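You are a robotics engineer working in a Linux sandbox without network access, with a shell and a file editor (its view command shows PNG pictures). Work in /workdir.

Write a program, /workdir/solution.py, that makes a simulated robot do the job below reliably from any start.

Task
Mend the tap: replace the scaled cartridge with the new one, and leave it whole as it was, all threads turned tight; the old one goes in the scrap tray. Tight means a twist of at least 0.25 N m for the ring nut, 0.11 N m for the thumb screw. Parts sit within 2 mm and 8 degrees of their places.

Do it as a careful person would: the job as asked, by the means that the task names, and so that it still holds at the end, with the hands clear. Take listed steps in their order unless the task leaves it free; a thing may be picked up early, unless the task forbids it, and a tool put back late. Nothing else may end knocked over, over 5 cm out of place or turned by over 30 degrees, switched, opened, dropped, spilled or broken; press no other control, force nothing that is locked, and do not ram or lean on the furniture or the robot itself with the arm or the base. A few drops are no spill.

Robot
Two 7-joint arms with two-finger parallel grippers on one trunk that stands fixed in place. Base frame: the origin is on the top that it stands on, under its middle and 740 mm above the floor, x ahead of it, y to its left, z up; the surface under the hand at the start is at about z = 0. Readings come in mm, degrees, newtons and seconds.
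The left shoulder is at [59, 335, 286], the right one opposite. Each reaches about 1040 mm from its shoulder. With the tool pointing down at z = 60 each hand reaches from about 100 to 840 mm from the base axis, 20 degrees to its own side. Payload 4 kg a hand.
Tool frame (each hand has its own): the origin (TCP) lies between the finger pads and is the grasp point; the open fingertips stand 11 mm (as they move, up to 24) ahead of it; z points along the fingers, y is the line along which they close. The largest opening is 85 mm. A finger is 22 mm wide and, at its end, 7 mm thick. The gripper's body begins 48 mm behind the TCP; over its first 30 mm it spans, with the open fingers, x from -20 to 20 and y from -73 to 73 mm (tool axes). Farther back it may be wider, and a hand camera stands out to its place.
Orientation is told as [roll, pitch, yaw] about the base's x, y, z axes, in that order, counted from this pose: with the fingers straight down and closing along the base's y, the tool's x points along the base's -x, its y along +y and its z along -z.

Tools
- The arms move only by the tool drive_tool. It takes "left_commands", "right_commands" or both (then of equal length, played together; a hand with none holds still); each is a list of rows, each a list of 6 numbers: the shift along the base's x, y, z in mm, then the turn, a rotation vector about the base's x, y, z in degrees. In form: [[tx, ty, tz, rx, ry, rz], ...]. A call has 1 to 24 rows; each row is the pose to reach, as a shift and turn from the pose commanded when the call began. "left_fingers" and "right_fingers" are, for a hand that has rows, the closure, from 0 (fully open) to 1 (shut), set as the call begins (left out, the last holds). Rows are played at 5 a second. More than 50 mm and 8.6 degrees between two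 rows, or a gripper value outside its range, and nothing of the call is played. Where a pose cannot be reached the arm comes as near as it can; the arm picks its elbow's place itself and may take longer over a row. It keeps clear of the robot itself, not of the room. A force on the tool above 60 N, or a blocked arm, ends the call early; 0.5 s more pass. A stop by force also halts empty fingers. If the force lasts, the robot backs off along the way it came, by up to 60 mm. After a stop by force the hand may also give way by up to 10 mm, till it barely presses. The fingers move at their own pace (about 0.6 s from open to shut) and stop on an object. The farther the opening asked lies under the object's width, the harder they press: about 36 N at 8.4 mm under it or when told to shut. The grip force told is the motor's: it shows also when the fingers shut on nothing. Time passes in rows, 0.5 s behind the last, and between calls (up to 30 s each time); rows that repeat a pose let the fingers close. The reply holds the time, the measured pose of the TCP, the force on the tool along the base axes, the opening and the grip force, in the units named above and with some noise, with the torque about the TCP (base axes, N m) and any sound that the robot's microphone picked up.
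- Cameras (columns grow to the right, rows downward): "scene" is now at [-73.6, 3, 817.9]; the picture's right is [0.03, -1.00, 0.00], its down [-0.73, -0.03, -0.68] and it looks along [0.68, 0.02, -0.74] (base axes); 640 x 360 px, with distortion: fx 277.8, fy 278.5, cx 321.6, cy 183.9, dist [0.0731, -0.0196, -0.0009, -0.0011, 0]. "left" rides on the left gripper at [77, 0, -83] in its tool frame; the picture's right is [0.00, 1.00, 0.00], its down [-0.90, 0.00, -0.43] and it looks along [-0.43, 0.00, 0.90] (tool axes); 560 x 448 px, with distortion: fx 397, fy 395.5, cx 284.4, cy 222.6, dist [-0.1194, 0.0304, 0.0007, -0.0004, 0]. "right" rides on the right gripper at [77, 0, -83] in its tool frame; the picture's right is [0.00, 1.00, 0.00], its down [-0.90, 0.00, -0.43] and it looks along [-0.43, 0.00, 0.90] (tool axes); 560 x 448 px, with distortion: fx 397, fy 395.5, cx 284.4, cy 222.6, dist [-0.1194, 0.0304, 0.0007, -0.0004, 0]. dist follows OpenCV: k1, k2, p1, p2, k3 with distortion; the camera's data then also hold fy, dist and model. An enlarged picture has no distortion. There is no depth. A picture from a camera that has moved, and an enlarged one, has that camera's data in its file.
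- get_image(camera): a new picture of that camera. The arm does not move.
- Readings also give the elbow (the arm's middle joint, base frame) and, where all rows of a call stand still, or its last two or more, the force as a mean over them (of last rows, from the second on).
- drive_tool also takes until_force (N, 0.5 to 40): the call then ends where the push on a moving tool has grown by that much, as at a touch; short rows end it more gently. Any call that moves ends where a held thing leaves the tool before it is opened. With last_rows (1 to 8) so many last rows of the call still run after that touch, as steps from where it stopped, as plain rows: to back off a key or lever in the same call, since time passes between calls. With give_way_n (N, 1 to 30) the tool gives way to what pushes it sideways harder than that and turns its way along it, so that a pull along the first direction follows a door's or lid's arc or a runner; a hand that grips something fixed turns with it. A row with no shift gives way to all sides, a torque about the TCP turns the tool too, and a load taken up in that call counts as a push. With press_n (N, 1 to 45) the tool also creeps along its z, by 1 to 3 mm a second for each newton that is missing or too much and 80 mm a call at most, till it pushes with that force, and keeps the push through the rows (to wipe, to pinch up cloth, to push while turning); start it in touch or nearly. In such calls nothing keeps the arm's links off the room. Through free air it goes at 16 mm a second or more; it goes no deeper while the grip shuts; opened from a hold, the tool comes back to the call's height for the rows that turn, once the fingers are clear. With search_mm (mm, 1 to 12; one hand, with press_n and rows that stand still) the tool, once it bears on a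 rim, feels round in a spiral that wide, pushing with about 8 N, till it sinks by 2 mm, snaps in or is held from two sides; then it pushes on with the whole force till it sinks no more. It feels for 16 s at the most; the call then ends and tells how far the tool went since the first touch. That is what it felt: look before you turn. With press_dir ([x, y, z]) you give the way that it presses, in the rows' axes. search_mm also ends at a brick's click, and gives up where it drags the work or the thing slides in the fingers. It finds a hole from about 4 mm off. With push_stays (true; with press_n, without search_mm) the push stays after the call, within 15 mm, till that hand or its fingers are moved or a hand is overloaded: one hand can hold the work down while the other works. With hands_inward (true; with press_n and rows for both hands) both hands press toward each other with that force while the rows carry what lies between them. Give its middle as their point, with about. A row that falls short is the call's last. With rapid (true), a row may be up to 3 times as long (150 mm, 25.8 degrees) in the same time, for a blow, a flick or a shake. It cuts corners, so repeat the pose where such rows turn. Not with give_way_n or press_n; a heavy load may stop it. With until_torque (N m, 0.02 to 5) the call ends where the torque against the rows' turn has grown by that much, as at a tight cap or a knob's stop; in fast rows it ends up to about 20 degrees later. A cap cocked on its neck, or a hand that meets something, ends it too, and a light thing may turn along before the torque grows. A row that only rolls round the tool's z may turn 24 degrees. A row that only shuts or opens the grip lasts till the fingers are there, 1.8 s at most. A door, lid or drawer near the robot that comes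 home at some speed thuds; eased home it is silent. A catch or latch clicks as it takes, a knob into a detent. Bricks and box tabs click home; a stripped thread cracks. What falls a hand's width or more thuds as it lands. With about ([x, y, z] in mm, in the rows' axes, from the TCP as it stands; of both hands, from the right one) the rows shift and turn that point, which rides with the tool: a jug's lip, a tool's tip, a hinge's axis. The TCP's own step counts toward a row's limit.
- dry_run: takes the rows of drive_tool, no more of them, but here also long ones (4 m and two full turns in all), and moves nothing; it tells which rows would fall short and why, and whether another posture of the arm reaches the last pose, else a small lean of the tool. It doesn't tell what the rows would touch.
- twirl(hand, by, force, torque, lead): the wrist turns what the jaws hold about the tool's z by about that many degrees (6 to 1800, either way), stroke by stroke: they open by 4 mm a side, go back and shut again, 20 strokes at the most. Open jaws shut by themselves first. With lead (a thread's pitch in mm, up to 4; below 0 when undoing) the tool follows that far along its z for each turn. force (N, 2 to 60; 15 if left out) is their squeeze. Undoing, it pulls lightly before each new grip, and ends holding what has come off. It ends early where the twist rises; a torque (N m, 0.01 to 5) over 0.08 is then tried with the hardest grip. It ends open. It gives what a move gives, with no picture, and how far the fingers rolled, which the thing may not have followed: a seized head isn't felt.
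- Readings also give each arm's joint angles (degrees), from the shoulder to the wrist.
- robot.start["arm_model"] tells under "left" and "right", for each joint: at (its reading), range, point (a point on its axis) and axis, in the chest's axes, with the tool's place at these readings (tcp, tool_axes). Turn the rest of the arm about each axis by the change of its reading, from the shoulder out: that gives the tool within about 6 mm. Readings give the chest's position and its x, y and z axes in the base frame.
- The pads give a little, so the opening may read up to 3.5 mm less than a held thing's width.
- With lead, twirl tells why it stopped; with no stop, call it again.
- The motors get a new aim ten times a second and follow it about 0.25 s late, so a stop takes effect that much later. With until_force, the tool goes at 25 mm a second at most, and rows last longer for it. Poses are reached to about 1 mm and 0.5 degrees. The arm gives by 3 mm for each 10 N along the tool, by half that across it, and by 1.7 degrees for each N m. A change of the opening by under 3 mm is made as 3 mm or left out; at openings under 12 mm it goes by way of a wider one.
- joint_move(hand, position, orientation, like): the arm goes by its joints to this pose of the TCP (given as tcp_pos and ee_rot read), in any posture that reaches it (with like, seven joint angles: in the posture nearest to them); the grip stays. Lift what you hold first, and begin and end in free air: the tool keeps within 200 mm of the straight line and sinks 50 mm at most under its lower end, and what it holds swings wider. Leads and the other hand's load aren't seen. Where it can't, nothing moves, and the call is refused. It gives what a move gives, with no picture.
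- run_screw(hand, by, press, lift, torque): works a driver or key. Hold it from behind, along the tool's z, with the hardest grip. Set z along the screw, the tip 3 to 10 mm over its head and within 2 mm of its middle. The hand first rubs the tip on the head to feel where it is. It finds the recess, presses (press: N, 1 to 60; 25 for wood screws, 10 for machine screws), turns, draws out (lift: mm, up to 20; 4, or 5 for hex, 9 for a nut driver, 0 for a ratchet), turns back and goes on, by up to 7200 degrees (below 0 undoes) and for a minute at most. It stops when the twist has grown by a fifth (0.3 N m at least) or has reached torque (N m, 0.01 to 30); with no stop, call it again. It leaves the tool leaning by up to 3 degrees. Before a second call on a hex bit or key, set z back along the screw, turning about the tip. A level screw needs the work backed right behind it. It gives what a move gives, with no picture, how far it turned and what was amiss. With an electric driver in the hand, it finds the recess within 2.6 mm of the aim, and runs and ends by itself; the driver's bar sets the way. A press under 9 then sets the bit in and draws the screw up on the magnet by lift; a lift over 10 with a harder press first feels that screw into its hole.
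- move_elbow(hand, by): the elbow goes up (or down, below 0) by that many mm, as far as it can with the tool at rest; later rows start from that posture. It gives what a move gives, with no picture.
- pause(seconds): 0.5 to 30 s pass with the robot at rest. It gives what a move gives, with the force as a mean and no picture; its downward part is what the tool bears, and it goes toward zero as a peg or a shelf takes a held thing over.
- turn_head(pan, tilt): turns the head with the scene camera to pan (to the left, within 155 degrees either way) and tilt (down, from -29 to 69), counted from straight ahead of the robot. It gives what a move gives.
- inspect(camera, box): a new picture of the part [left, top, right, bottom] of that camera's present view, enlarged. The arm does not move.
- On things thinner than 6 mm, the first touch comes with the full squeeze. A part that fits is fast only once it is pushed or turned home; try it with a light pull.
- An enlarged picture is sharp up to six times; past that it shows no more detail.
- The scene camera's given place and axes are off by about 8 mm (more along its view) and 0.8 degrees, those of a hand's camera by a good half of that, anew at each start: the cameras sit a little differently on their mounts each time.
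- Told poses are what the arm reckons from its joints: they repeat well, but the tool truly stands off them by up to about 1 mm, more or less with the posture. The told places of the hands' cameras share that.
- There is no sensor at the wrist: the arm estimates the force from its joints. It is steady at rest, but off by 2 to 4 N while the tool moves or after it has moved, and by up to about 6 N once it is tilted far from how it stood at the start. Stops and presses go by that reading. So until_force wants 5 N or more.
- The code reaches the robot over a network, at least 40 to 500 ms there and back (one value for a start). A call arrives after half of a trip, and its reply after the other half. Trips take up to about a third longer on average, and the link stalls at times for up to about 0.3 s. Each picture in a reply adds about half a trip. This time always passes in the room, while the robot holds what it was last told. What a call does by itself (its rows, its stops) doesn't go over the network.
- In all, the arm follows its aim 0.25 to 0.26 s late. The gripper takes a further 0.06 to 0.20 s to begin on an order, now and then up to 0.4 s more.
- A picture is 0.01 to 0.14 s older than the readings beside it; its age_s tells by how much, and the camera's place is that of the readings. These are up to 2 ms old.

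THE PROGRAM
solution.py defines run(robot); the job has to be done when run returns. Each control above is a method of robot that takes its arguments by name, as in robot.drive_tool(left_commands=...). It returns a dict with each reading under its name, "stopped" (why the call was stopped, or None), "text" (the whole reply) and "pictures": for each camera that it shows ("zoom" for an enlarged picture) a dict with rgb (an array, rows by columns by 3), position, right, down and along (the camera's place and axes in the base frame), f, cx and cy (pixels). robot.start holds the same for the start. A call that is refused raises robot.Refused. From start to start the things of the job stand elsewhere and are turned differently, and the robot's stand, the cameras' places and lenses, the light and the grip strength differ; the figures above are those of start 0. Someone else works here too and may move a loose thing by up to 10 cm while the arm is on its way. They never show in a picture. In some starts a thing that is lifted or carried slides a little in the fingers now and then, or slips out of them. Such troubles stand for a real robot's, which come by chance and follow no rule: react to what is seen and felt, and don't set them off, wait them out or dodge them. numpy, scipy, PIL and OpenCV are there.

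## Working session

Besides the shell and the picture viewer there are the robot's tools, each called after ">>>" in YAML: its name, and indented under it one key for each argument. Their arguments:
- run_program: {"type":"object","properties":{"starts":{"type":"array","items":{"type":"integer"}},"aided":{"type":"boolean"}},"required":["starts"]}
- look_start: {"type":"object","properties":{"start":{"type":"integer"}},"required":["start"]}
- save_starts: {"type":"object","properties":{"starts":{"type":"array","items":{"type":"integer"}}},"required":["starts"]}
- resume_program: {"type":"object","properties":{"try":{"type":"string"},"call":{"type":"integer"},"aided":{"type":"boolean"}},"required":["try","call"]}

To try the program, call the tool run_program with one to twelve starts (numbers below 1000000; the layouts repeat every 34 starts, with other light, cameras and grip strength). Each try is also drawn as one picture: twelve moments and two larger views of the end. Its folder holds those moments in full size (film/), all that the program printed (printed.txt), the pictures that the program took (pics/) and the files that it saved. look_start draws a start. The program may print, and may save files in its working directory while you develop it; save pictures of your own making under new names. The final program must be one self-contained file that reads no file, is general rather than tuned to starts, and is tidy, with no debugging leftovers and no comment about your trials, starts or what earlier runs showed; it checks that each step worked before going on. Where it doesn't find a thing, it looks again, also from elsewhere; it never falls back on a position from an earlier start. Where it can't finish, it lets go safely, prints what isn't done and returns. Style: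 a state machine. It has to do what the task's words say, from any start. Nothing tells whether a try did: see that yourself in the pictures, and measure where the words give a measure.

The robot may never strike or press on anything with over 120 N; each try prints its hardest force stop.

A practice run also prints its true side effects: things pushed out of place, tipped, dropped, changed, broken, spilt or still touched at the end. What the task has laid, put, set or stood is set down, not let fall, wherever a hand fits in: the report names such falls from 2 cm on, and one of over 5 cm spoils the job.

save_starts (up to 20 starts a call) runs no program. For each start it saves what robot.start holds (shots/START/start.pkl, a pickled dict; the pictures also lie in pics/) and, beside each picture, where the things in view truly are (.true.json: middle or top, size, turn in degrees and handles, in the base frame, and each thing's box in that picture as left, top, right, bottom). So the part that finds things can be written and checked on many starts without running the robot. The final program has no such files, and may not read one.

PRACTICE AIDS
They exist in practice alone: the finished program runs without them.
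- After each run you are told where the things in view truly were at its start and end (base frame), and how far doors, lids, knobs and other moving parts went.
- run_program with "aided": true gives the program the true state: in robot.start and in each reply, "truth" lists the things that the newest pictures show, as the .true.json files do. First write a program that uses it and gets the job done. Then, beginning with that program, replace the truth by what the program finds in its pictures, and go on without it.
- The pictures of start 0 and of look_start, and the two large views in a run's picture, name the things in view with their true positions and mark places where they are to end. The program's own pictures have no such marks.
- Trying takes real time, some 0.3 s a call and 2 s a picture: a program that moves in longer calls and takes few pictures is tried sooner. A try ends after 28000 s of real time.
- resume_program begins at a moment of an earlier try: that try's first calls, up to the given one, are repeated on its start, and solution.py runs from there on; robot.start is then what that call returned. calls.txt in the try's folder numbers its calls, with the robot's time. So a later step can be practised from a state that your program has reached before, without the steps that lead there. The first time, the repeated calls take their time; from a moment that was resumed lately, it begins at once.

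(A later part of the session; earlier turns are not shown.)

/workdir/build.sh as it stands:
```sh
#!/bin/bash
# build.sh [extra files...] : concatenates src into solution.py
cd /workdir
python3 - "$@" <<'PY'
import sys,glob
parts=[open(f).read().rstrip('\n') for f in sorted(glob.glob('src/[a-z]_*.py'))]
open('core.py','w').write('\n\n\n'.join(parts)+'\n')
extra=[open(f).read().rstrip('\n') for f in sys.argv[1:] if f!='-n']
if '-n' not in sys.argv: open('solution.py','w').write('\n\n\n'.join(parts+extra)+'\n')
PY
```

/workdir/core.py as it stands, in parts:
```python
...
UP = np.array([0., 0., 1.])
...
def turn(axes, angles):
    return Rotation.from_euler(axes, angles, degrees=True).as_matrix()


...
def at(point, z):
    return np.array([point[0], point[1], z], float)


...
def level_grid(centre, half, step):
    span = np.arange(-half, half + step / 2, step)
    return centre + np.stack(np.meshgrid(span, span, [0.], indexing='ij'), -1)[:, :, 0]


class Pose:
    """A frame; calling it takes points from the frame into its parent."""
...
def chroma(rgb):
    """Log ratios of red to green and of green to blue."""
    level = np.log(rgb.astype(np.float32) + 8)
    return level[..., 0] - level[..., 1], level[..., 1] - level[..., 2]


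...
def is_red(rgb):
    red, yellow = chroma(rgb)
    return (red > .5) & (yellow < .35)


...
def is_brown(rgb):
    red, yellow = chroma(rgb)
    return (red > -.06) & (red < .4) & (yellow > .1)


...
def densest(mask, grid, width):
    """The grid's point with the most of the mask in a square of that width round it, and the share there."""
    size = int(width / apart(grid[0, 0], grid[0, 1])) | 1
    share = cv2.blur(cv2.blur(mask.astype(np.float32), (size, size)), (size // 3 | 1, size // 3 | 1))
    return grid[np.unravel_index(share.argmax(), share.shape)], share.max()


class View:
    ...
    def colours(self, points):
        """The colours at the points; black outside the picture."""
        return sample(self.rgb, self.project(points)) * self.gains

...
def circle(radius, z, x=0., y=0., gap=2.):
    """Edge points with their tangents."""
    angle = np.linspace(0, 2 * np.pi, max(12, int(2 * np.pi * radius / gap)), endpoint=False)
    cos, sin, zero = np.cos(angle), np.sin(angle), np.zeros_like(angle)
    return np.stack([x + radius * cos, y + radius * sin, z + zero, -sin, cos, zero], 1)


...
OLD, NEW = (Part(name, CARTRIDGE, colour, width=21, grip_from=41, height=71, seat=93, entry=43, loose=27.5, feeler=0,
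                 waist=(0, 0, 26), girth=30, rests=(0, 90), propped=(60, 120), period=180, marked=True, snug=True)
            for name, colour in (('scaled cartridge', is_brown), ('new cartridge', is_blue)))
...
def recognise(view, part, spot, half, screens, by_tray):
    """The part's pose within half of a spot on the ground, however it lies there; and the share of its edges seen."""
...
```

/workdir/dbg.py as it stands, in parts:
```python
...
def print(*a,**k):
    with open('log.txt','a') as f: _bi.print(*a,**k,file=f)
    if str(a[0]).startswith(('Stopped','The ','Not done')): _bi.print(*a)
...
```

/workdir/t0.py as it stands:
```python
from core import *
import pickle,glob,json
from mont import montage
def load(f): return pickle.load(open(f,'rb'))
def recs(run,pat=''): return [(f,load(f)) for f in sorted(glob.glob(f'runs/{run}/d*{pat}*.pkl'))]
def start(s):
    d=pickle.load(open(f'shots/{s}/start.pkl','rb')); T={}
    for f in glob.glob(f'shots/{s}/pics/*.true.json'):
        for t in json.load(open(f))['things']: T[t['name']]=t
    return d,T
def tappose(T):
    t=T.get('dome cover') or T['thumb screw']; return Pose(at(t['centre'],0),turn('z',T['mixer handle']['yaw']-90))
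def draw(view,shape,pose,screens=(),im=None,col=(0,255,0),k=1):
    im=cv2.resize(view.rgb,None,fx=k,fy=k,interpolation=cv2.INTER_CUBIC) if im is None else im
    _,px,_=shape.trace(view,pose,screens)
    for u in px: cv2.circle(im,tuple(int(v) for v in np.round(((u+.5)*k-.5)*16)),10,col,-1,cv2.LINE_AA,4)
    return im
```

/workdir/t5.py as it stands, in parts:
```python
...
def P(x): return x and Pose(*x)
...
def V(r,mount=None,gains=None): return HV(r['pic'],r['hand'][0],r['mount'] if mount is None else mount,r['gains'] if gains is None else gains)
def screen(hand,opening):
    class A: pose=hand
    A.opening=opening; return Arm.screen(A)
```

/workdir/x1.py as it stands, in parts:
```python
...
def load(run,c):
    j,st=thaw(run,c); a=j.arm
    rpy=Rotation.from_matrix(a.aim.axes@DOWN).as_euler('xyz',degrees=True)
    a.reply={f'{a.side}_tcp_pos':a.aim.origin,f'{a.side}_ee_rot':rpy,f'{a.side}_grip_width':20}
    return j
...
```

```bash
cd /workdir && cat lg.sh; grep -n "^== " runs/068_start63/log.txt | sed -n 10,16p; awk '/== take off the scaled/{f=1} f{print; n++} n>48{exit}' runs/068_start63/log.txt | cut -c1-220
```

```text
#!/bin/bash
# lg.sh RUN [from] [to]
sed -e 's/stopped in row \([0-9]*\) ([a-z]* hand): /#\1 /' -e 's/changed by as much as was as[ked]*/touch/' -e 's/ drive / /' -e 's/, /,/g' -e 's/  */ /g' $(ls runs/$1/log.txt runs/$1/printed.txt 2>/dev/null | head -1) | awk -v a="${2:-}" -v b="${3:-}" 'BEGIN{on=(a=="")} {if(a!="" && $0 ~ a) on=1; if(on && b!="" && $0 ~ b) exit; if(on) print}' | cut -c1-190
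31:== park the ring nut c127 t310 j[-11.0, 13.0, -30.0, 115.0, 8.0, 54.0, -13.0]
38:== take off the scaled cartridge c143 t331 j[27.0, 36.0, -16.0, 70.0, 10.0, 75.0, -13.0]
40:== scrap the scaled cartridge c150 t352 j[5.0, 10.0, -10.0, 115.0, 2.0, 54.0, -6.0]
47:== fetch the scaled cartridge c163 t374 j[-23.0, 18.0, 16.0, 115.0, -6.0, 49.0, 3.0]
54:== scrap the scaled cartridge c175 t393 j[-24.0, 24.0, 15.0, 120.0, -9.0, 38.0, 5.0]
61:== fetch the scaled cartridge c188 t414 j[-23.0, 17.0, 17.0, 116.0, -7.0, 47.0, 3.0]
68:== scrap the scaled cartridge c200 t432 j[-25.0, 24.0, 15.0, 119.0, -10.0, 38.0, 6.0]
== take off the scaled cartridge c143 t331 j[27.0, 36.0, -16.0, 70.0, 10.0, 75.0, -13.0]
    close True 20.5 32.7 [-170.0, -0.1] ([-0.23, 0.0, 64.8], [-100.1, -0.1, 180.0])
== scrap the scaled cartridge c150 t352 j[5.0, 10.0, -10.0, 115.0, 2.0, 54.0, -6.0]
    tray True [349.9, -540.0, 0.1] y90.0 t0.0 true [350.0, -540.0, 4.0]
    tray True [352.9, -541.0, 0.1] y90.0 t0.0 true [350.0, -540.0, 4.0]
    tray True [352.9, -538.0, 0.1] y90.0 t0.0 true [350.0, -540.0, 4.0]
    held [0.3, 0.25, 64.57] [-100.1, -0.1, 179.7] => [352.7, -541.7, 171.5] y-140.1 t0.9 [0.82, 0.82] true [354.0, -542.0, 206.0] y-140.0 t1
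      [370] drive  p[352.6, -540.4, 69.2] r[0.0, -0.1, 140.1] F[-1.6, 0.5, 0.9] w20.5 stopped in row 9 (right hand): changed by as much as was ask  
    in tray False [353.0, -541.0, 40.0] y-140.0 t0
== fetch the scaled cartridge c163 t374 j[-23.0, 18.0, 16.0, 115.0, -6.0, 49.0, 3.0]
    locate scaled cartridge [350.9, -539.0, 0.1] y-140.0 t0.0 0.39
    strays [[-11.0, -626.0, 0.0], [-32.0, -583.0, 0.0], [58.0, -587.0, 0.0], [92.0, -577.0, 0.0], [148.0, -602.0, 0.0], [242.0, -71.0, 0.0], [348.0, -531.0, 4.0]]
    identify [351.0, -539.0, 0.0] [350.6, -539.2, 0.1] y39.9 t0.0 [0.69, 0.22] true [353.0, -541.0, 40.0] y-140.0 t0
    sight [350.6, -538.9, 0.1] y40.0 t0.0 [0.62] true [353.0, -541.0, 40.0] y-140.0 t0
    sight [349.1, -537.7, 0.1] y39.4 t0.0 [0.45] true [353.0, -541.0, 40.0] y-140.0 t0
    close True 20.8 32.9 [-220.0, 0.2] ([-1.53, -0.0, 64.7], [79.4, -0.1, -180.0])
== scrap the scaled cartridge c175 t393 j[-24.0, 24.0, 15.0, 120.0, -9.0, 38.0, 5.0]
    tray True [349.9, -540.0, 0.1] y90.0 t0.0 true [350.0, -540.0, 4.0]
    tray True [352.9, -545.0, 0.1] y90.0 t0.0 true [350.0, -540.0, 4.0]
    tray True [352.9, -539.0, 0.1] y90.0 t0.0 true [350.0, -540.0, 4.0]
    held [2.01, 0.59, 63.14] [80.6, 1.2, 179.3] => [355.2, -547.2, 172.9] y41.2 t1.4 [0.24, 0.79] true [357.0, -548.0, 208.0] y-140.0 t1
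      [410] drive  p[350.5, -542.7, 67.7] r[0.0, 1.2, 139.4] F[-1.8, -0.7, 1.8] w20.5 stopped in row 9 (right hand): changed by as much as was ask  
    in tray False [354.0, -545.0, 40.0] y-140.0 t0
== fetch the scaled cartridge c188 t414 j[-23.0, 17.0, 17.0, 116.0, -7.0, 47.0, 3.0]
    locate scaled cartridge [350.9, -543.0, 0.1] y40.0 t0.0 0.38
    strays [[-19.0, -636.0, 0.0], [30.0, -590.0, 0.0], [51.0, -615.0, 0.0], [68.0, -585.0, 0.0], [99.0, -599.0, 0.0], [146.0, -599.0, 0.0], [240.0, -75.0, 0.0], [348.0, -536.0, 4.0], [336.0, -295.0, 36.0]]
    identify [351.0, -543.0, 0.0] [351.5, -543.5, 0.1] y39.4 t0.0 [0.68, 0.22] true [354.0, -545.0, 40.0] y-140.0 t0
    sight [351.1, -542.9, 0.1] y39.5 t0.0 [0.59] true [354.0, -545.0, 40.0] y-140.0 t0
    sight [349.7, -541.5, 0.1] y38.8 t0.0 [0.45] true [354.0, -545.0, 40.0] y-140.0 t0
    close True 20.5 32.5 [-220.5, 0.4] ([-1.35, 0.0, 65.1], [79.2, 0.0, -180.0])
== scrap the scaled cartridge c200 t432 j[-25.0, 24.0, 15.0, 119.0, -10.0, 38.0, 6.0]
    tray True [349.9, -534.0, 0.1] y90.0 t0.0 true [350.0, -540.0, 4.0]
    tray True [354.9, -542.0, 0.1] y90.0 t0.0 true [350.0, -540.0, 4.0]
    tray True [352.9, -539.0, 0.1] y90.0 t0.0 true [350.0, -540.0, 4.0]
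    held [1.43, -0.14, 63.37] [80.0, 2.1, -179.8] => [356.7, -543.4, 172.6] y40.5 t2.3 [0.37, 0.79] true [359.0, -545.0, 208.0] y-140.0 t2
      [449] drive  p[352.0, -539.5, 67.8] r[0.3, 2.1, 140.0] F[-1.4, -1.3, 1.1] w20.5 stopped in row 8 (right hand): changed by as much as was ask  
    in tray False [355.0, -542.0, 40.0] y-140.0 t0
== fetch the scaled cartridge c213 t453 j[-22.0, 16.0, 17.0, 117.0, -7.0, 46.0, 3.0]
    locate scaled cartridge [352.9, -540.0, 0.1] y40.0 t0.0 0.38
    strays [[-5.0, -626.0, 0.0], [57.0, -593.0, 0.0], [350.0, -533.0, 4.0]]
    identify [353.0, -540.0, 0.0] [352.6, -540.5, 0.1] y39.9 t0.0 [0.67, 0.24] true [355.0, -542.0, 40.0] y-140.0 t0
    sight [352.7, -539.9, 0.1] y40.3 t0.0 [0.6] true [355.0, -542.0, 40.0] y-140.0 t0
    sight [351.5, -538.8, 0.1] y39.4 t0.0 [0.44] true [355.0, -542.0, 40.0] y-140.0 t0
    close True 20.5 32.7 [-219.7, 0.3] ([-1.34, 0.0, 64.8], [79.0, 0.0, 180.0])
== scrap the scaled cartridge c225 t472 j[-24.0, 24.0, 16.0, 119.0, -10.0, 38.0, 7.0]
    tray True [349.9, -537.0, 0.1] y90.0 t0.0 true [350.0, -540.0, 4.0]
    tray True [351.9, -542.0, 0.1] y85.0 t0.0 true [350.0, -540.0, 4.0]
    tray True [352.9, -538.0, 0.1] y90.0 t0.0 true [350.0, -540.0, 4.0]
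    held [1.7, -0.05, 63.76] [80.1, 1.2, -179.9] => [354.7, -543.4, 171.8] y45.9 t1.2 [0.29, 0.8] true [356.0, -544.0, 207.0] y-135.0 t2
```

```bash
cd /workdir && awk '/== fetch the handle/{f=1} f{print; n++} n>60{exit}' runs/068_start28/log.txt | cut -c1-230
```

```text
== fetch the handle c314 t759 j[27.0, 55.0, -23.0, 40.0, 19.0, 88.0, 49.0]
    locate handle [525.5, -135.1, -0.1] y-89.9 t0.0 0.41
    strays [[201.0, -50.0, -0.0], [273.0, -81.0, -0.0], [285.0, -36.0, -0.0], [323.0, -60.0, -0.0], [399.0, -398.0, -0.0], [453.0, -410.0, -0.0], [436.0, -370.0, -0.0], [445.0, -339.0, -0.0], [475.0, -382.0, -0.0], [481.0, -342.0,
    identify [525.0, -135.0, -0.0] [524.9, -135.4, -0.1] y-91.8 t0.0 [0.61, 0.56] true [525.0, -134.5, 13.0] y0.0 t0
    identify [525.0, -135.0, -0.0] [525.3, -135.3, -0.1] y-90.1 t0.0 [0.72, 0.49] true [525.0, -134.5, 13.0] y0.0 t0
    sight [525.2, -135.0, -0.1] y-90.1 t0.0 [0.73] true [525.0, -134.5, 13.0] y0.0 t0
    sight [525.3, -134.9, -0.1] y-89.8 t0.0 [0.77] true [525.0, -134.5, 13.0] y0.0 t0
    close True 38.1 38.8 [-90.1, 0.1] ([-0.24, 0.0, 25.7], [-179.7, 0.1, 180.0])
== put on the handle c330 t795 j[17.0, 42.0, -8.0, 92.0, 7.0, 46.0, 62.0]
      [796] drive  p[525.0, -135.4, 154.5] r[0.0, 0.1, -90.1] F[-0.5, 0.6, 0.1] w0.0 stopped in row 3 (right hand): the held thing left the tool;  
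== recover the handle c331 t796 j[17.0, 35.0, -10.0, 88.0, 6.0, 58.0, 62.0]
      [799] drive  p[525.1, -135.5, 154.7] r[-0.1, 0.1, -90.1] F[-0.6, 0.6, -0.3] w61.9  heard: thud 
== fetch the handle c332 t799 j[17.0, 35.0, -10.0, 88.0, 6.0, 58.0, 62.0]
      [800] drive  p[524.8, -135.3, 236.4] r[-0.1, 0.1, -90.1] F[-0.1, 0.2, -1.0] w61.9  heard: thud 
    locate handle [561.0, -131.6, -0.1] y0.0 t0.0 0.39
    strays [[200.0, -47.0, -0.0], [273.0, -71.0, -0.0], [284.0, -35.0, -0.0], [323.0, -56.0, -0.0], [444.0, -409.0, -0.0], [475.0, -381.0, -0.0], [483.0, -342.0, -0.0], [568.0, -156.0, -0.0]]
    identify [561.0, -132.0, -0.0] [561.2, -132.6, -0.1] y-81.3 t0.0 [0.62, 0.54] true None
    identify [561.0, -133.0, -0.0] [561.4, -132.6, -0.1] y-81.5 t0.0 [0.68, 0.51] true None
    sight [561.0, -132.5, -0.1] y-80.9 t0.0 [0.69] true None
    sight [561.0, -132.5, -0.1] y-80.8 t0.0 [0.8] true None
    close True 38.1 38.3 [-260.7, 0.0] ([0.24, -0.0, 25.5], [-0.1, 0.0, -180.0])
== put on the handle c349 t838 j[31.0, 45.0, 16.0, 85.0, -15.0, 51.0, -90.0]
    held [0.39, 0.05, 25.78] [0.0, 0.1, 179.8] => [600.6, 29.6, 210.5] y-89.0 t0.3 [0.78, 0.78] true None
      [851] drive  p[600.9, 30.9, 174.8] r[0.0, 0.2, 90.6] F[-0.7, -0.7, 2.0] w38.1 stopped in row 15 (right hand): changed by as much as was as  
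    held [0.33, 0.03, 25.81] [0.1, 0.2, 179.8] => [600.9, 30.5, 149.0] y-89.4 t0.2 [0.79, 0.79] true None
== tighten the thumb screw c356 t856 j[40.0, 54.0, 20.0, 46.0, -16.0, 82.0, -116.0]
      [864] drive 8 p[599.7, 29.8, 191.7] r[0.0, -0.3, 90.6] F[-1.3, -1.2, 4.8] w0.0   
    feel thumb screw (8,) -13.1
== fetch the thumb screw c361 t865 j[40.0, 53.0, 20.0, 41.0, -15.0, 88.0, -116.0]
    locate thumb screw [742.0, 143.9, -0.1] y-90.0 t0.0 0.01
    strays [[461.0, 154.0, -0.0], [588.0, 110.0, -0.0], [636.0, -127.0, -0.0], [631.0, 126.0, -0.0], [655.0, 170.0, -0.0], [660.0, -170.0, -0.0], [693.0, 147.0, -0.0], [753.0, 154.0, -0.0], [820.0, -92.0, -0.0]]
    identify [588.0, 110.0, -0.0] None [0.1, 0.09, 0.15] true None
    identify [631.0, 126.0, -0.0] None [0.08, 0.19, 0.09] true None
    identify [693.0, 147.0, -0.0] None [0.03, 0.04, 0.13] true None
    identify [655.0, 170.0, -0.0] None [0.08, 0.08, 0.08] true None
    locate thumb screw [456.0, -114.1, -0.1] y-90.0 t0.0 -0.0
    strays [[457.0, -1.0, -0.0], [484.0, 103.0, -0.0], [534.0, 51.0, 36.0], [683.0, 136.0, -0.0], [874.0, -48.0, 4.0]]
    identify [534.0, 51.0, 36.0] None [0.02, 0.06, 0.15] true None
    identify [683.0, 136.0, -0.0] None [0.08, 0.03, 0.13] true None
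    identify [484.0, 103.0, -0.0] None [0.05, 0.04, 0.16] true None
    identify [457.0, -1.0, -0.0] None [0.09, 0.08, 0.11] true None
    locate thumb screw [456.0, -114.1, -0.1] y-90.0 t0.0 -0.0
    strays [[311.0, -60.0, -0.0], [324.0, -107.0, -0.0], [356.0, -63.0, -0.0], [458.0, 152.0, -0.0], [572.0, -131.0, -0.0], [636.0, -360.0, -0.0], [597.0, -329.0, -0.0], [628.0, -228.0, -0.0], [648.0, -268.0, -0.0], [647.0, 1.0, 3
    identify [647.0, 1.0, 36.0] None [0.05, 0.09, 0.0] true None
    identify [572.0, -131.0, -0.0] None [0.09, 0.3, 0.09] true None
    identify [458.0, 152.0, -0.0] None [0.01, 0.01, 0.14] true None
    identify [628.0, -228.0, -0.0] None [0.01, 0.03, 0.1] true None
    locate thumb screw [586.0, -114.1, -0.1] y-90.0 t0.0 0.0
    strays [[534.0, -10.0, 36.0], [639.0, 134.0, -0.0], [705.0, -80.0, -0.0], [702.0, 149.0, -0.0], [738.0, 32.0, -0.0], [768.0, -125.0, -0.0], [783.0, 173.0, -0.0], [782.0, -171.0, -0.0], [921.0, -2.0, 4.0]]
    identify [738.0, 32.0, -0.0] None [0.08, 0.01, 0.01] true None
    identify [705.0, -80.0, -0.0] None [0.04, 0.1, 0.11] true None
    identify [702.0, 149.0, -0.0] None [0.04, 0.05, 0.07] true None
    identify [639.0, 134.0, -0.0] None [0.06, 0.14, 0.12] true None
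    locate thumb screw [586.0, -114.1, -0.1] y-90.0 t0.0 0.0
    strays [[512.0, 145.0, -0.0], [527.0, 115.0, -0.0], [545.0, 62.0, 36.0], [619.0, 158.0, -0.0], [671.0, 134.0, -0.0], [748.0, 155.0, -0.0], [889.0, -49.0, -0.0], [900.0, 16.0, 4.0], [940.0, 31.0, 4.0]]
    identify [671.0, 134.0, -0.0] None [0.11, 0.11, 0.11] true None
    identify [748.0, 155.0, -0.0] None [0.15, 0.04, 0.16] true None
    identify [619.0, 158.0, -0.0] None [0.0, 0.0, 0.13] true None
    identify [900.0, 16.0, 4.0] None [0.17, 0.11, 0.0] true None
    locate thumb screw [586.0, -114.1, -0.1] y-90.0 t0.0 0.0
    strays [[552.0, 1.0, 36.0], [640.0, 135.0, -0.0], [700.0, -136.0, -0.0], [707.0, 149.0, -0.0], [727.0, -18.0, -0.0], [769.0, -155.0, -0.0], [816.0, 156.0, -0.0], [864.0, -360.0, -0.0], [862.0, 155.0, -0.0], [970.0, 204.0, -0.0
```

```bash
cd /workdir && cat x1.py; cat src/c_things.py; python3 - <<'E'
import pickle,glob
for f in sorted(glob.glob('runs/068_start63/d*.pkl')):
    d=pickle.load(open(f,'rb'))
    if d['state'].startswith('scrap'): print(f,d['kind'],d['cam'],d['part'])
    if f>'runs/068_start63/d045': break
E
```

```text
from v3 import *
import time
def load(run,c):
    j,st=thaw(run,c); a=j.arm
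    rpy=Rotation.from_matrix(a.aim.axes@DOWN).as_euler('xyz',degrees=True)
    a.reply={f'{a.side}_tcp_pos':a.aim.origin,f'{a.side}_ee_rot':rpy,f'{a.side}_grip_width':20}
    return j
if __name__=='__main__':
  for c in (85,94,106,142):
    j=load('050_start60',c); t=time.process_time()
    pitch=j.best_rest(); p=j.free_place(pitch,LEANS if pitch>80 else ()); h=j.hand_for(p); y=attitude(h)[0]
    print(c,pitch,p.origin.round(),round(y),[round(j.cost(o,j.part,j.width),1) for o in (h,*(tool(h.origin,y,l) for l in LEANS))],j.bench.room(p(j.part.shape.edges[::4,:3])).min().round(),round(time.process_time()-t,1))
# ---------------------------------------------------------------- the things

SCREW_TOP, HUB_TOP, BLOCK_TOP, TRAY_FLOOR, TRAY_RIM, TIPPED = 181., 168., 36., 4., 30., 13.2
SEEN, SURE = .42, .6  # shares of a part's edges that a picture has to show

# The tap's frame lies on the bench under its axis, with x along the spout.
BODY = dict(cones=[(BLOCK_TOP, 146, 27, 27), (146, 165, 9, 9)], boxes=[(0, 114, -14, 14, 68, 95)])
MARKS = [rectangle(55, 85, BLOCK_TOP, 5, 8), circle(6.9, SCREW_TOP, gap=1.1),
         *[circle(3.3, 37.5, x, y, 1.5) for x in (-42, 42) for y in (-72, 72)],
         *[circle(2.7, BLOCK_TOP, 12, y, 1.2) for y in (-58, 58)]]
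TAP_MARKS = Shape(MARKS, BODY['cones'] + [(146, 167, 20, 20), (167, SCREW_TOP, 10, 10)],
                  BODY['boxes'] + [(0, 87, -11, 11, 155, 176)])
TAP = Shape([*MARKS, bar(30, 85, 111.5, 93.6, 12.2), bar(22, 166, 84.4, 173.2, 8.4)], TAP_MARKS.cones,
            [(0, 112, -13, 13, 68, 84), (0, 85, -9, 9, 155, 165)])
OPEN_TAP = Shape(MARKS, BODY['cones'], BODY['boxes'] + [(-55, 55, -85, 85, 0, BLOCK_TOP)])
# The pads of the open fingers, in the tool's frame.
PADS = Shape([line((x0, side * y0, z0), (x1, side * y1, z1), 1.4) for side in (-1, 1) for x0, y0, z0, x1, y1, z1 in (
    (11, 44.43, 7, 11, 44.43, -25), (11, 49.59, 7, 11, 49.59, -25), (11, 44, 7.78, 11, 49.5, 7.78),
    (-11, 42.95, 6, -11, 42.95, -15), (5, 42.95, 11.28, -5, 42.95, 11.28))])
TRAY = Shape([rectangle(65, 50, TRAY_RIM, 4, 14), rectangle(62, 47, TRAY_RIM, 4, 14)])
STEM = Shape([rectangle(4.9, 4.9, 70.9, 1, .5), circle(2.45, 70.9, gap=.9)])
CARTRIDGE = Shape([circle(15.05, 4.85), circle(14.45, 39.6), circle(10.6, 39.4), circle(9.4, 53.2), STEM.edges],
                  [(5, 39.5, 15, 15), (39.5, 53.2, 10.5, 10.5)], [(-5, 5, -5, 5, 52, 71)],
                  [(6, 38, 15), (41, 52, 10.55)])


@dataclass(frozen=True)
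class Part:
    """A part of the tap; its frame lies at the middle of its foot."""
    name: str
    shape: Shape
    colour: object  # tells the part's pixels
    width: float  # where it is gripped
    grip_from: float  # the fingers bear from this height up
    height: float
    seat: float  # height of its foot on the tap
    entry: float  # how far over its seat it is clear of the tap
    loose: float  # how far over its seat it rests before it is pushed or screwed down
    feeler: float  # the opening with which the fingertips meet its top
    waist: tuple  # the point where it is gripped when it has fallen over
    girth: float  # its width there
    rests: tuple = (0, 90, 180)  # the turns about its y axis in which it can lie on the bench
    propped: tuple = ()  # and those in which it may lean on the tray's rim
    period: float = 15.  # turn after which it fits again
    marked: bool = False  # whether pictures show how it is turned
    snug: bool = False  # whether it is a push fit

    @property
    def middle(self):
        return UP * self.height / 2

    @property
    def span(self):
        """How far round its middle a picture of it has to reach."""
        return np.clip(1.8 * np.abs(self.shape.bounds[:4]).max(), 45, 62)

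    @property
    def skin(self):
        """Points that show the part's colour."""
        _, top, _, radius = self.shape.cones[0]
        return circle(radius - 2.5, top, gap=6)[:, :3]

    def pitch(self, pose):
        """Which of its rests the pose is; a part that is propped up counts as standing."""
        return 0 if self.propped and pose.tilt < 70 else min(self.rests, key=lambda pitch: abs(pitch - pose.tilt))

    def lie(self, pitch):
        """Its pose on the ground in that rest, with its middle over the origin."""
        axes = turn('y', -pitch)
        return Pose(at(-axes @ self.middle, -(self.shape.edges[:, :3] @ axes[2]).min(initial=0)), axes)

    def grasp(self, yaw, lean):
        """The tool's pose on the upright part, in the part's frame."""
        hand, slant = tool(np.zeros(3), yaw, lean), np.radians(abs(lean))
        contact = self.grip_from + 6 * np.cos(slant) + 11 * np.sin(slant)
        return hand.shifted(contact * UP - hand(pad_point(self.width)))

    def clasp(self, yaw, angle, pitches):
        """The tool's pose on its waist, coming from that angle off its axis; clear of the ground in these rests."""
        hand = tool(np.zeros(3), yaw, -angle if yaw else angle)
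        hand = hand.shifted(self.waist - hand(pad_point(self.girth)))
        for lie in map(self.lie, pitches):
            corners = lie(hand([[x, 0, fingertip(self.girth)] for x in (-11, 11)]))
            hand = hand.shifted(lie.axes[2] * max(0, 1.5 - corners[:, 2].min()))
        return hand


SCREW = Part('thumb screw', Shape(
    [circle(9.9, 4.2, gap=1.2), circle(9.9, 16, gap=1.2), circle(6.9, 17, gap=1.2), circle(1.8, -7, gap=1.2)],
    [(4, 16.8, 10, 10), (-7, 4, 2.3, 2.3)], flanks=[(5, 15, 9.9), (-6, 3, 2)]),
    is_chrome, width=20, grip_from=5, height=17, seat=164, entry=16, loose=2.7, feeler=0,
    waist=(0, 0, 9), girth=20)
HANDLE = Part('handle', Shape(
    [circle(19, 1.1), circle(18.95, 17.6), circle(18.05, 19), circle(2.9, 19, gap=1.2), rectangle(5.4, 5.4, 0, 1.4, .5),
     bar(22, 15, 84.8, 23, 9), bar(22, 8.6, 85.5, 16.6, 9)],
    [(.5, 18.8, 19, 19), (18, 31, 10, 10)],
    [(x, x + 8, -9, 9, 6.4 + x / 7.85, 12.4 + x / 7.85) for x in range(20, 80, 8)], [(2, 16, 19)]),
    is_chrome, width=38, grip_from=3, height=19, seat=149, entry=21, loose=0, feeler=27,
    waist=(48, 0, 15), girth=18, rests=(0, 176), period=360, marked=True)
DOME = Part('dome cover', Shape(
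    [circle(25.45, .5), circle(23.6, 0), circle(25.45, 23), circle(14, 30.2, gap=1.5), circle(11.2, 30.2, gap=1.5)],
    [(0, 23, 25.5, 25.5), (23, 30, 25.5, 14)], flanks=[(1, 22, 25.4)]),
    is_chrome, width=51, grip_from=4, height=30, seat=116, entry=52, loose=4, feeler=25,
    waist=(0, 0, 12), girth=51, period=360, snug=True)
NUT = Part('ring nut', Shape(
    [circle(22, -.2), circle(19.9, -.2), circle(21.7, 18.7), circle(11.9, 18.7, gap=1.2)],
    [(0, 18.7, 22, 22)], flanks=[(1, 17, 22)]),
    is_gold, width=44, grip_from=3.5, height=19, seat=119, entry=50, loose=4.4, feeler=28, waist=(0, 0, 9.5), girth=44)
OLD, NEW = (Part(name, CARTRIDGE, colour, width=21, grip_from=41, height=71, seat=93, entry=43, loose=27.5, feeler=0,
                 waist=(0, 0, 26), girth=30, rests=(0, 90), propped=(60, 120), period=180, marked=True, snug=True)
            for name, colour in (('scaled cartridge', is_brown), ('new cartridge', is_blue)))


@dataclass(frozen=True)
class Thread:
    """Something that the fingers screw down."""
    part: Part
    grip_height: float  # of the TCP
    turns: float
    pitch: float
    tight: float  # N m

    @property
    def name(self):
        return self.part.name


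SCREW_THREAD = Thread(SCREW, grip_height=193.5, turns=4, pitch=.7, tight=.15)
NUT_THREAD = Thread(NUT, grip_height=143.5, turns=3, pitch=1.45, tight=.35)


def tumbled(pitch):
    """The rest that is a quarter turn nearer to upright."""
    return 90 if pitch > 90 else 0


def faces(view, pose):
    """Whether a part's top is turned to the camera."""
    eye = pose.local(view.position)
    return eye[2] > np.linalg.norm(eye) / 4


def tint(view, part, pose, shifts=0.):
    """How far the picture shows the part's colour at the pose; the screw is best told by its red and blue cap."""
    if part is SCREW and faces(view, pose):
        red, yellow = chroma(view.colours(pose(circle(4, part.height)[:, :3]) + shifts))
        return 2 * np.minimum(np.mean(red > np.maximum(yellow, .25), -1), np.mean(red + yellow < -.15, -1))
    return part.colour(view.colours(pose(part.skin) + shifts)).mean(-1)


def telling_yaws(part, pose):
    """The yaws of the tool at which its camera tells which way up a part lies: along the lever, or onto the cap."""
    if part is HANDLE:
        return pose.yaw, pose.yaw + 180
    return (heading(-pose.axes[:, 2]),) if part is SCREW and part.pitch(pose) == 90 else ()


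def locate(view, part, poses, half, screens):
    """The likeliest of the poses, shifted level within half; and its merit."""
    def tinted(pose, shifts):
        return np.sqrt(tint(view, part, pose, shifts))

    tile = min(half, 24)
    tiles = level_grid(np.zeros(3), half - tile, 2 * tile).reshape(-1, 3)
    tiled = [pose.shifted(shift) for pose in poses for shift in tiles]
    tiled = [pose for pose in tiled if view.inside(view.project(pose(part.middle)))] or poses
    return search(view, part.shape, tiled, tile, max(1., tile / 12), screens, tinted)


def stance(view, part, pose, slopes, screens):
    """The pose, or one tipped by one of the slopes: a part may lean on something, a cartridge on its rim."""
    def lowest(pose):
        return min(pose.z, pose(part.shape.edges[:, :3])[:, 2].min())

    tipped = [pose.nudged(np.r_[0, 0, 0, slope * unit(way)], about=part.middle)
              for slope in slopes for way in range(0, 360, 15)]
    tipped = [other.shifted(max(0, lowest(pose) - lowest(other)) * UP) for other in tipped]
    return search(view, part.shape, [pose, *tipped], 7, .7, screens)[0]


def swivel(view, part, pose, yaws, screens):
    """The pose, turned about the vertical by the best of the yaws."""
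    turned = [pose.nudged(np.r_[np.zeros(5), yaw], about=part.middle) for yaw in yaws]
    return search(view, part.shape, turned, 2, .5, screens)[0]


def settle(view, part, pose, screens):
    """The pose fitted to the picture, and the share of its edges that are seen; 0 if the colour is wrong."""
    give = float(pose.tilt > 5)
    pose, share = refine(view, part.shape, pose, [2, 2, give / 2, give, give, 3 * max(give, part.marked)], screens,
                         about=part.middle)
    # Seen from the side, the rims of a ring are straight lines, which many things have.
    eye = pose.local(view.position)
    plain = part in (DOME, NUT) and abs(eye[2]) < apart(eye, 0) / 4
    return pose, share * (tint(view, part, pose) > .2) * (.7 if plain else 1)


def recognise(view, part, spot, half, screens, by_tray):
    """The part's pose within half of a spot on the ground, however it lies there; and the share of its edges seen."""
    fits = []
    for pitch in part.rests + (part.propped if by_tray else ()):
        if pitch in part.propped and max(share for _, share in fits) > SURE:
            break
        fallen = 30 < pitch < 150
        yaws = range(0, 360, 10) if fallen else range(0, 360, 60) if part is HANDLE else [0]
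        poses = [Pose(spot, turn('z', yaw)) @ part.lie(pitch) for yaw in yaws]
        poses = [pose for pose in poses if (part, pitch) != (SCREW, 90) or faces(view, pose)]
        if not poses:
            continue
        pose, _ = locate(view, part, poses, half, screens)
        if fallen or part is HANDLE:
            pose = swivel(view, part, pose, range(-8, 9, 2) if fallen else range(0, 360, 2), screens)
        elif part.shape is CARTRIDGE:
            pose = stance(view, part, pose, [TIPPED], screens)
            pose, _ = search(view, STEM, [pose.spun(yaw) for yaw in range(0, 90, 3)], 2, .5, screens)
        pose, share = settle(view, part, pose, screens)
        fits.append((pose, share - .05 * (pitch in part.propped)))
        if part is SCREW and share > SEEN:
            break
    pose, share = max(fits, key=lambda fit: fit[1])
    if share < SURE and part is not SCREW:
        for other, _ in fits:
            tipped = [stance(view, part, other.nudged(np.r_[np.zeros(5), yaw], about=part.middle), (8, 16, 24), screens)
                      for yaw in ((-6, -3, 0, 3, 6) if part is HANDLE else (0,))]
            leaning, leaning_share = max((settle(view, part, one, screens) for one in tipped), key=lambda fit: fit[1])
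            if leaning_share > share + .1:
                pose, share = leaning, leaning_share - .05
    if part is NEW and not part.pitch(pose) and pin_marks(view, pose, screens) < 0:
        pose = pose.spun(90)
    return pose, share


def pin_marks(view, pose, screens):
    """How much paler the cartridge's shoulder is on its x axis, where the pins are marked, than on its y axis."""
    patch = level_grid(np.array([12.8, 0, 39.6]), .6, .6).reshape(-1, 3) * [1, 2, 1]
    pallor = []
    for yaw in (0, 90):
        points = np.vstack([pose.spun(yaw + back)(patch) for back in (0, 180)])
        seen = ~view.hidden(points, [CARTRIDGE.screen(pose), *screens])
        red, yellow = chroma(view.colours(points))
        pallor.append(np.mean((red + yellow)[seen]) if seen.sum() > 4 else np.nan)
    return pallor[0] - pallor[1]


def fit_held(view, part, expected, width, screens):
    """The pose of a part between the fingers, where it can slide and pivot; and the share of its edges seen."""
    frame, pivot = view.hand.axes, expected.local(view.hand(pad_point(width)))
    slack = [1.5, .3, 1.5, .3, 3, 2 * part.marked]

    def around(pose, shifts, tilts):
        return [pose.nudged(np.array([0, 0, z, 0, tilt, 0]), frame, pivot) for z in shifts for tilt in tilts]

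    pose, share = refine(view, part.shape, expected, slack, screens, frame, pivot, (.8, .6))
    slid, _ = search(view, part.shape, around(expected, range(-9, 16, 3), range(-20, 21, 5)), 10, 1.25, screens)
    if part is HANDLE:
        slid, _ = search(view, part.shape, [slid.spun(yaw) for yaw in range(-20, 21, 2)], 1.25, 1.25, screens)
    slid, _ = search(view, part.shape, around(slid, range(-3, 4), range(-6, 7, 2)), 2.4, .4, screens)
    slid, slid_share = refine(view, part.shape, slid, slack, screens, frame, pivot, (1., .8, .6))
    return (slid, slid_share) if slid_share > share + .04 else (pose, share)
runs/068_start63/d024.pkl get_image scene scaled cartridge
runs/068_start63/d025.pkl get_image right scaled cartridge
runs/068_start63/d026.pkl get_image right scaled cartridge
runs/068_start63/d027.pkl inspect right scaled cartridge
runs/068_start63/d028.pkl inspect right None
runs/068_start63/d033.pkl get_image scene scaled cartridge
runs/068_start63/d034.pkl get_image right scaled cartridge
runs/068_start63/d035.pkl get_image right scaled cartridge
runs/068_start63/d036.pkl inspect right scaled cartridge
runs/068_start63/d037.pkl inspect right None
runs/068_start63/d042.pkl get_image scene scaled cartridge
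runs/068_start63/d043.pkl get_image right scaled cartridge
runs/068_start63/d044.pkl get_image right scaled cartridge
runs/068_start63/d045.pkl inspect right scaled cartridge
```

```bash
cd /workdir && sed -n 1,110p src/b_vision.py; cat v3.py; python3 - <<'E'
import pickle,cv2
d=pickle.load(open('runs/068_start63/d028.pkl','rb'))
e=pickle.load(open('runs/068_start94/d028.pkl','rb'))
print(e['state'])
import numpy as np
a=cv2.resize(d['pic']['rgb'],(450,450)); b=cv2.resize(e['pic']['rgb'],(450,450))
cv2.imwrite('v.png',np.hstack([a,b])[...,::-1])
E
```

```text
# ---------------------------------------------------------------- pictures

BENCH_CHROMA = (-.17, .15)


def sample(image, pixels):
    count = pixels.size // 2
    rows = np.resize(pixels.astype(np.float32), (count // 512 + 1, 512, 2))
    return cv2.remap(image, rows, None, cv2.INTER_LINEAR).reshape(-1, 3)[:count].reshape(*pixels.shape[:-1], 3)


def chroma(rgb):
    """Log ratios of red to green and of green to blue."""
    level = np.log(rgb.astype(np.float32) + 8)
    return level[..., 0] - level[..., 1], level[..., 1] - level[..., 2]


def is_bench(rgb):
    red, yellow = chroma(rgb)
    return (red < -.075) & (red > -.4) & (yellow > .03) & (yellow < .32)


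def is_wood(rgb):
    red, yellow = chroma(rgb)
    return (red > .1) & (red < .5) & (yellow > .27) & (yellow < .8)


def is_blue(rgb):
    red, yellow = chroma(rgb)
    return (red < -.12) & (yellow < -.1)


def is_red(rgb):
    red, yellow = chroma(rgb)
    return (red > .5) & (yellow < .35)


def is_gold(rgb):
    red, yellow = chroma(rgb)
    return (red > -.1) & (yellow > .45)


def is_brown(rgb):
    red, yellow = chroma(rgb)
    return (red > -.06) & (red < .4) & (yellow > .1)


def is_chrome(rgb):
    """Chrome is grey, or green where it mirrors the bench."""
    red, yellow = chroma(rgb)
    return (np.abs(red + .05) < .27) & (np.abs(yellow - .07) < .25)


def densest(mask, grid, width):
    """The grid's point with the most of the mask in a square of that width round it, and the share there."""
    size = int(width / apart(grid[0, 0], grid[0, 1])) | 1
    share = cv2.blur(cv2.blur(mask.astype(np.float32), (size, size)), (size // 3 | 1, size // 3 | 1))
    return grid[np.unravel_index(share.argmax(), share.shape)], share.max()


class View:
    """A picture with its camera; mount corrects the camera's place in the hand's axes, gains its colour cast."""

    def __init__(self, picture, hand=Pose(np.zeros(3)), mount=np.zeros(6), gains=np.ones(3)):
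        self.picture, self.hand, self.gains = picture, hand, gains
        self.rgb = np.ascontiguousarray(picture['rgb'])
        self.size = np.array(self.rgb.shape[1::-1])
        self.focal = np.array([picture['f'], picture.get('fy', picture['f'])])
        self.middle = np.array([picture['cx'], picture['cy']])
        self.dist = np.array(picture.get('dist', np.zeros(5)), float)
        self.slopes = {}
        self.remount(mount)

    def remount(self, mount):
        told = np.array([self.picture[name] for name in ('right', 'down', 'along')], float)
        self.position = np.array(self.picture['position']) + self.hand.axes @ mount[:3]
        self.axes = told @ Rotation.from_rotvec(self.hand.axes @ mount[3:], degrees=True).as_matrix().T

    def project(self, points):
        local = (points - self.position) @ self.axes.T
        depth = np.maximum(local[..., 2], 1.)
        x, y = local[..., 0] / depth, local[..., 1] / depth
        k1, k2, p1, p2, _ = self.dist
        r = np.minimum(x * x + y * y, 2.5)
        bend = 1 + k1 * r + k2 * r * r
        bent = [x * bend + 2 * p1 * x * y + p2 * (r + 2 * x * x), y * bend + p1 * (r + 2 * y * y) + 2 * p2 * x * y]
        return np.stack(bent, -1) * self.focal + self.middle

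    def inside(self, pixels):
        return np.all((pixels > 3) & (pixels < self.size - 4), -1)

    def scale(self, point):
        """Pixels for each mm at a point."""
        return self.focal[0] / max(30., (point - self.position) @ self.axes[2])

    def colours(self, points):
        """The colours at the points; black outside the picture."""
        return sample(self.rgb, self.project(points)) * self.gains

    def balance(self, points):
        """Set the gains by points that lie mostly on the bare bench."""
        pixels = self.project(points)
        red, yellow = np.median(chroma(sample(self.rgb, pixels)[self.inside(pixels)]), 1)
        self.gains = np.exp(np.clip([BENCH_CHROMA[0] - red, 0, yellow - BENCH_CHROMA[1]], -.2, .2))

    def box(self, centre, half):
        """The part of the picture that shows so many mm round a point."""
        reach = np.minimum(half * self.scale(centre) * self.size / self.size[1], self.size / 2)
        middle = np.clip(self.project(centre), reach, self.size - reach)
        return [int(round(v)) for v in (*(middle - reach), *(middle + reach))]
from t5 import *
import zlib,io,core
def thaw(run,c=None):
    f=sorted(glob.glob(f'runs/{run}/st*.pkl'))[-1] if c is None else f'runs/{run}/st{c:03d}.pkl'
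    names={k:v for k,v in vars(core).items() if isinstance(v,(Part,Thread,Shape)) or k in('Pose','View','Arm','Bench')}; names['robot']=None
    class K(pickle.Unpickler):
        def persistent_load(s,k): return names[k]
    d,state,_,_=K(io.BytesIO(zlib.decompress(open(f,'rb').read()))).load(); j=Job(None); j.__dict__.update(d)
    b=j.bench; b.__dict__.setdefault('body',[TRUNK]); b.cells=Bench(None).cells; b.remap(b.bare); return j,state
fetch the new cartridge
```

View /workdir/v.png

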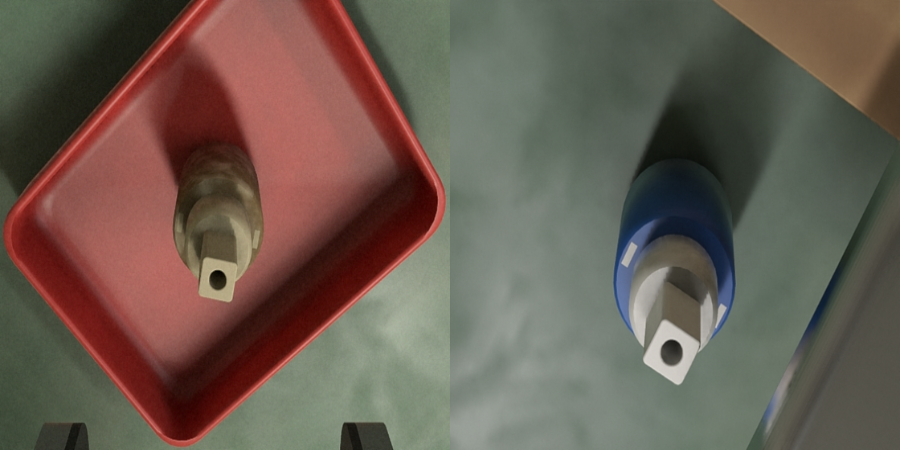

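```bash
cd /workdir && cat t5.py | head -30; cat > x7.py <<'E'
from t5 import *
import sys
rows=[]
for run in sorted(glob.glob('runs/0[5-9]*')):
    for f in sorted(glob.glob(run+'/d*.pkl')):
        try: d=pickle.load(open(f,'rb'))
        except Exception: continue
        if d['state'].startswith('scrap') and d['kind']=='inspect' and d['part'] is None:
            rows.append(f)
pickle.dump(rows,open('tray_pics.pkl','wb')); print(len(rows))
E
python3 x7.py
```

```text
from t0 import *
import sys,time
np.set_printoptions(suppress=True,linewidth=200)
PARTS={p.name:p for p in (HANDLE,DOME,NUT,OLD,NEW)}
def P(x): return x and Pose(*x)
def HV(pic,pos,mount=np.zeros(6),gains=np.ones(3)):
    hand=Pose(pos,np.array([pic[n] for n in('right','down','along')]).T@CAMERA.axes.T)
    return View(dict(pic,position=hand(CAMERA.origin)),hand,mount,gains)
def V(r,mount=None,gains=None): return HV(r['pic'],r['hand'][0],r['mount'] if mount is None else mount,r['gains'] if gains is None else gains)
def screen(hand,opening):
    class A: pose=hand
    A.opening=opening; return Arm.screen(A)
36
```

```bash
cd /workdir && cat > x8.py <<'E'
from t5 import *
for f in pickle.load(open('tray_pics.pkl','rb')):
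    d=pickle.load(open(f,'rb')); v=V(d); t=d['truth'].get('scaled cartridge'); tr=d['truth'].get('scrap')
    if not t or not tr: print(f,'no truth'); continue
    tray=Pose(at(np.array(tr['top'],float),0),turn('z',tr.get('yaw',0)))
    grid=level_grid(tray(20*UP),70,2); c=v.colours(grid)
    middle,share=densest(is_brown(c)&~is_red(c),grid,24)
    ring=v.colours(middle+circle(32,0)[:,:3]); red,yel=chroma(ring)
    t0=time.process_time()
    pose,sh=recognise(v,OLD,at(np.array(t['centre'],float)+[3,-2,0],4),10,[screen(P(d['hand']),d['width'])],True)
    print(f[5:],round(share,2),round(is_red(ring).mean(),2),np.percentile(red,[10,50,90]).round(2),d['gains'].round(2),(middle-t['centre'])[:2].round(),'|',round(sh,2),round(pose.tilt),t['tilt'],round(time.process_time()-t0,1))
E
./build.sh -n; python3 x8.py
```

```text
057_start58/d025.pkl 0.9 1.0 [0.63 0.73 0.84] [0.98 1.   0.98] [0. 0.] | 0.66 0 0 1.1
057_start59/d025.pkl 0.91 1.0 [0.65 0.75 0.83] [0.97 1.   1.03] [0. 0.] | 0.62 0 0 1.1
057_start62/d025.pkl 0.94 1.0 [0.6  0.68 0.83] [0.95 1.   1.01] [0. 1.] | 0.65 13 13 1.1
057_start65/d025.pkl 0.95 1.0 [0.63 0.73 0.79] [0.9  1.   1.05] [ 0. -2.] | 0.67 13 13 1.1
057_start69/d025.pkl 0.91 1.0 [0.62 0.73 0.84] [1.   1.   0.96] [-1.  1.] | 0.61 0 0 1.1
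057_start70/d025.pkl 0.97 0.57 [0.45 0.51 0.93] [0.95 1.   0.98] [-5.  5.] | 0.65 0 0 1.0
057_start73/d025.pkl 0.96 0.89 [0.5  0.69 0.78] [1.01 1.   0.97] [-2. -2.] | 0.63 13 13 1.0
057_start80/d025.pkl 0.93 0.94 [0.52 0.65 0.78] [0.95 1.   1.04] [-2. -2.] | 0.67 13 13 1.0
057_start83/d025.pkl 0.97 0.84 [0.49 0.54 0.95] [0.99 1.   1.01] [-4.  5.] | 0.65 0 0 1.0
057_start95/d025.pkl 0.96 0.68 [0.48 0.52 0.89] [1.06 1.   0.9 ] [-4.  6.] | 0.63 0 0 1.0
057_start97/d025.pkl 0.96 0.93 [0.51 0.56 0.93] [1.01 1.   0.95] [-4.  3.] | 0.59 0 0 5.8
064_start66/d032.pkl 0.94 1.0 [0.68 0.74 0.87] [0.96 1.   1.  ] [3. 1.] | 0.62 13 13 1.1
067_start66/d027.pkl 0.94 1.0 [0.72 0.78 0.82] [0.96 1.   1.  ] [2. 1.] | 0.69 0 0 1.0
068_start24/d026.pkl 0.95 0.98 [0.6  0.73 0.78] [0.94 1.   1.03] [-2.  1.] | 0.65 13 13 1.0
068_start25/d026.pkl 0.91 1.0 [0.65 0.74 0.86] [0.96 1.   1.05] [ 0. -1.] | 0.67 0 0 1.0
068_start28/d026.pkl 0.91 1.0 [0.67 0.75 0.86] [0.95 1.   1.01] [1. 0.] | 0.67 0 0 1.0
068_start40/d026.pkl 0.95 1.0 [0.56 0.66 0.82] [0.94 1.   1.02] [-1. -2.] | 0.69 13 13 1.1
068_start46/d026.pkl 0.95 1.0 [0.6  0.69 0.77] [0.99 1.   0.98] [0. 0.] | 0.63 13 13 1.0
068_start54/d030.pkl 0.93 0.45 [0.43 0.49 0.81] [0.97 1.   1.02] [-5.  4.] | 0.73 13 13 1.1
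068_start55/d026.pkl 0.94 0.88 [0.48 0.66 0.82] [0.98 1.   1.  ] [-2. -3.] | 0.66 13 13 1.0
068_start61/d028.pkl 0.97 0.56 [0.43 0.51 0.91] [0.88 1.   1.05] [-5.  6.] | 0.68 0 0 1.1
068_start63/d028.pkl 0.97 0.37 [0.44 0.46 0.96] [0.95 1.   1.03] [-7.  5.] | 0.65 0 0 1.0
068_start63/d037.pkl 0.96 0.34 [0.44 0.47 0.9 ] [0.95 1.   1.03] [-6.  5.] | 0.65 0 0 1.1
068_start63/d046.pkl 0.96 0.25 [0.43 0.46 0.89] [0.95 1.   1.03] [-5.  4.] | 0.65 0 0 1.0
068_start63/d055.pkl 0.96 0.4 [0.39 0.46 1.02] [0.95 1.   1.03] [-6.  4.] | 0.67 13 13 1.0
068_start63/d064.pkl 0.97 0.33 [0.41 0.46 0.96] [0.95 1.   1.03] [-6.  4.] | 0.68 13 13 1.0
068_start63/d073.pkl 0.96 0.34 [0.43 0.46 0.92] [0.95 1.   1.03] [-7.  3.] | 0.69 13 13 1.0
068_start63/d082.pkl 0.96 0.33 [0.43 0.46 0.94] [0.95 1.   1.03] [-7.  5.] | 0.69 13 13 1.0
068_start63/d091.pkl 0.96 0.33 [0.43 0.46 0.95] [0.95 1.   1.03] [-7.  3.] | 0.68 13 13 1.1
068_start63/d100.pkl 0.97 0.29 [0.42 0.45 0.93] [0.95 1.   1.03] [-5.  3.] | 0.69 13 13 1.1
068_start63/d109.pkl 0.96 0.39 [0.4  0.45 0.96] [0.95 1.   1.03] [-7.  4.] | 0.66 13 13 1.1
068_start63/d118.pkl 0.97 0.31 [0.42 0.45 0.92] [0.95 1.   1.03] [-6.  4.] | 0.69 13 13 1.0
068_start63/d127.pkl 0.96 0.32 [0.43 0.46 0.93] [0.95 1.   1.03] [-6.  4.] | 0.69 13 13 1.0
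068_start64/d028.pkl 0.97 0.68 [0.47 0.55 0.93] [0.97 1.   0.99] [-5.  6.] | 0.65 0 0 1.0
068_start67/d026.pkl 0.97 0.74 [0.48 0.53 0.95] [0.97 1.   0.99] [-5.  5.] | 0.66 0 0 1.0
068_start94/d026.pkl 0.96 0.75 [0.47 0.53 0.96] [0.95 1.   0.99] [-6.  5.] | 0.63 0 0 1.0
```

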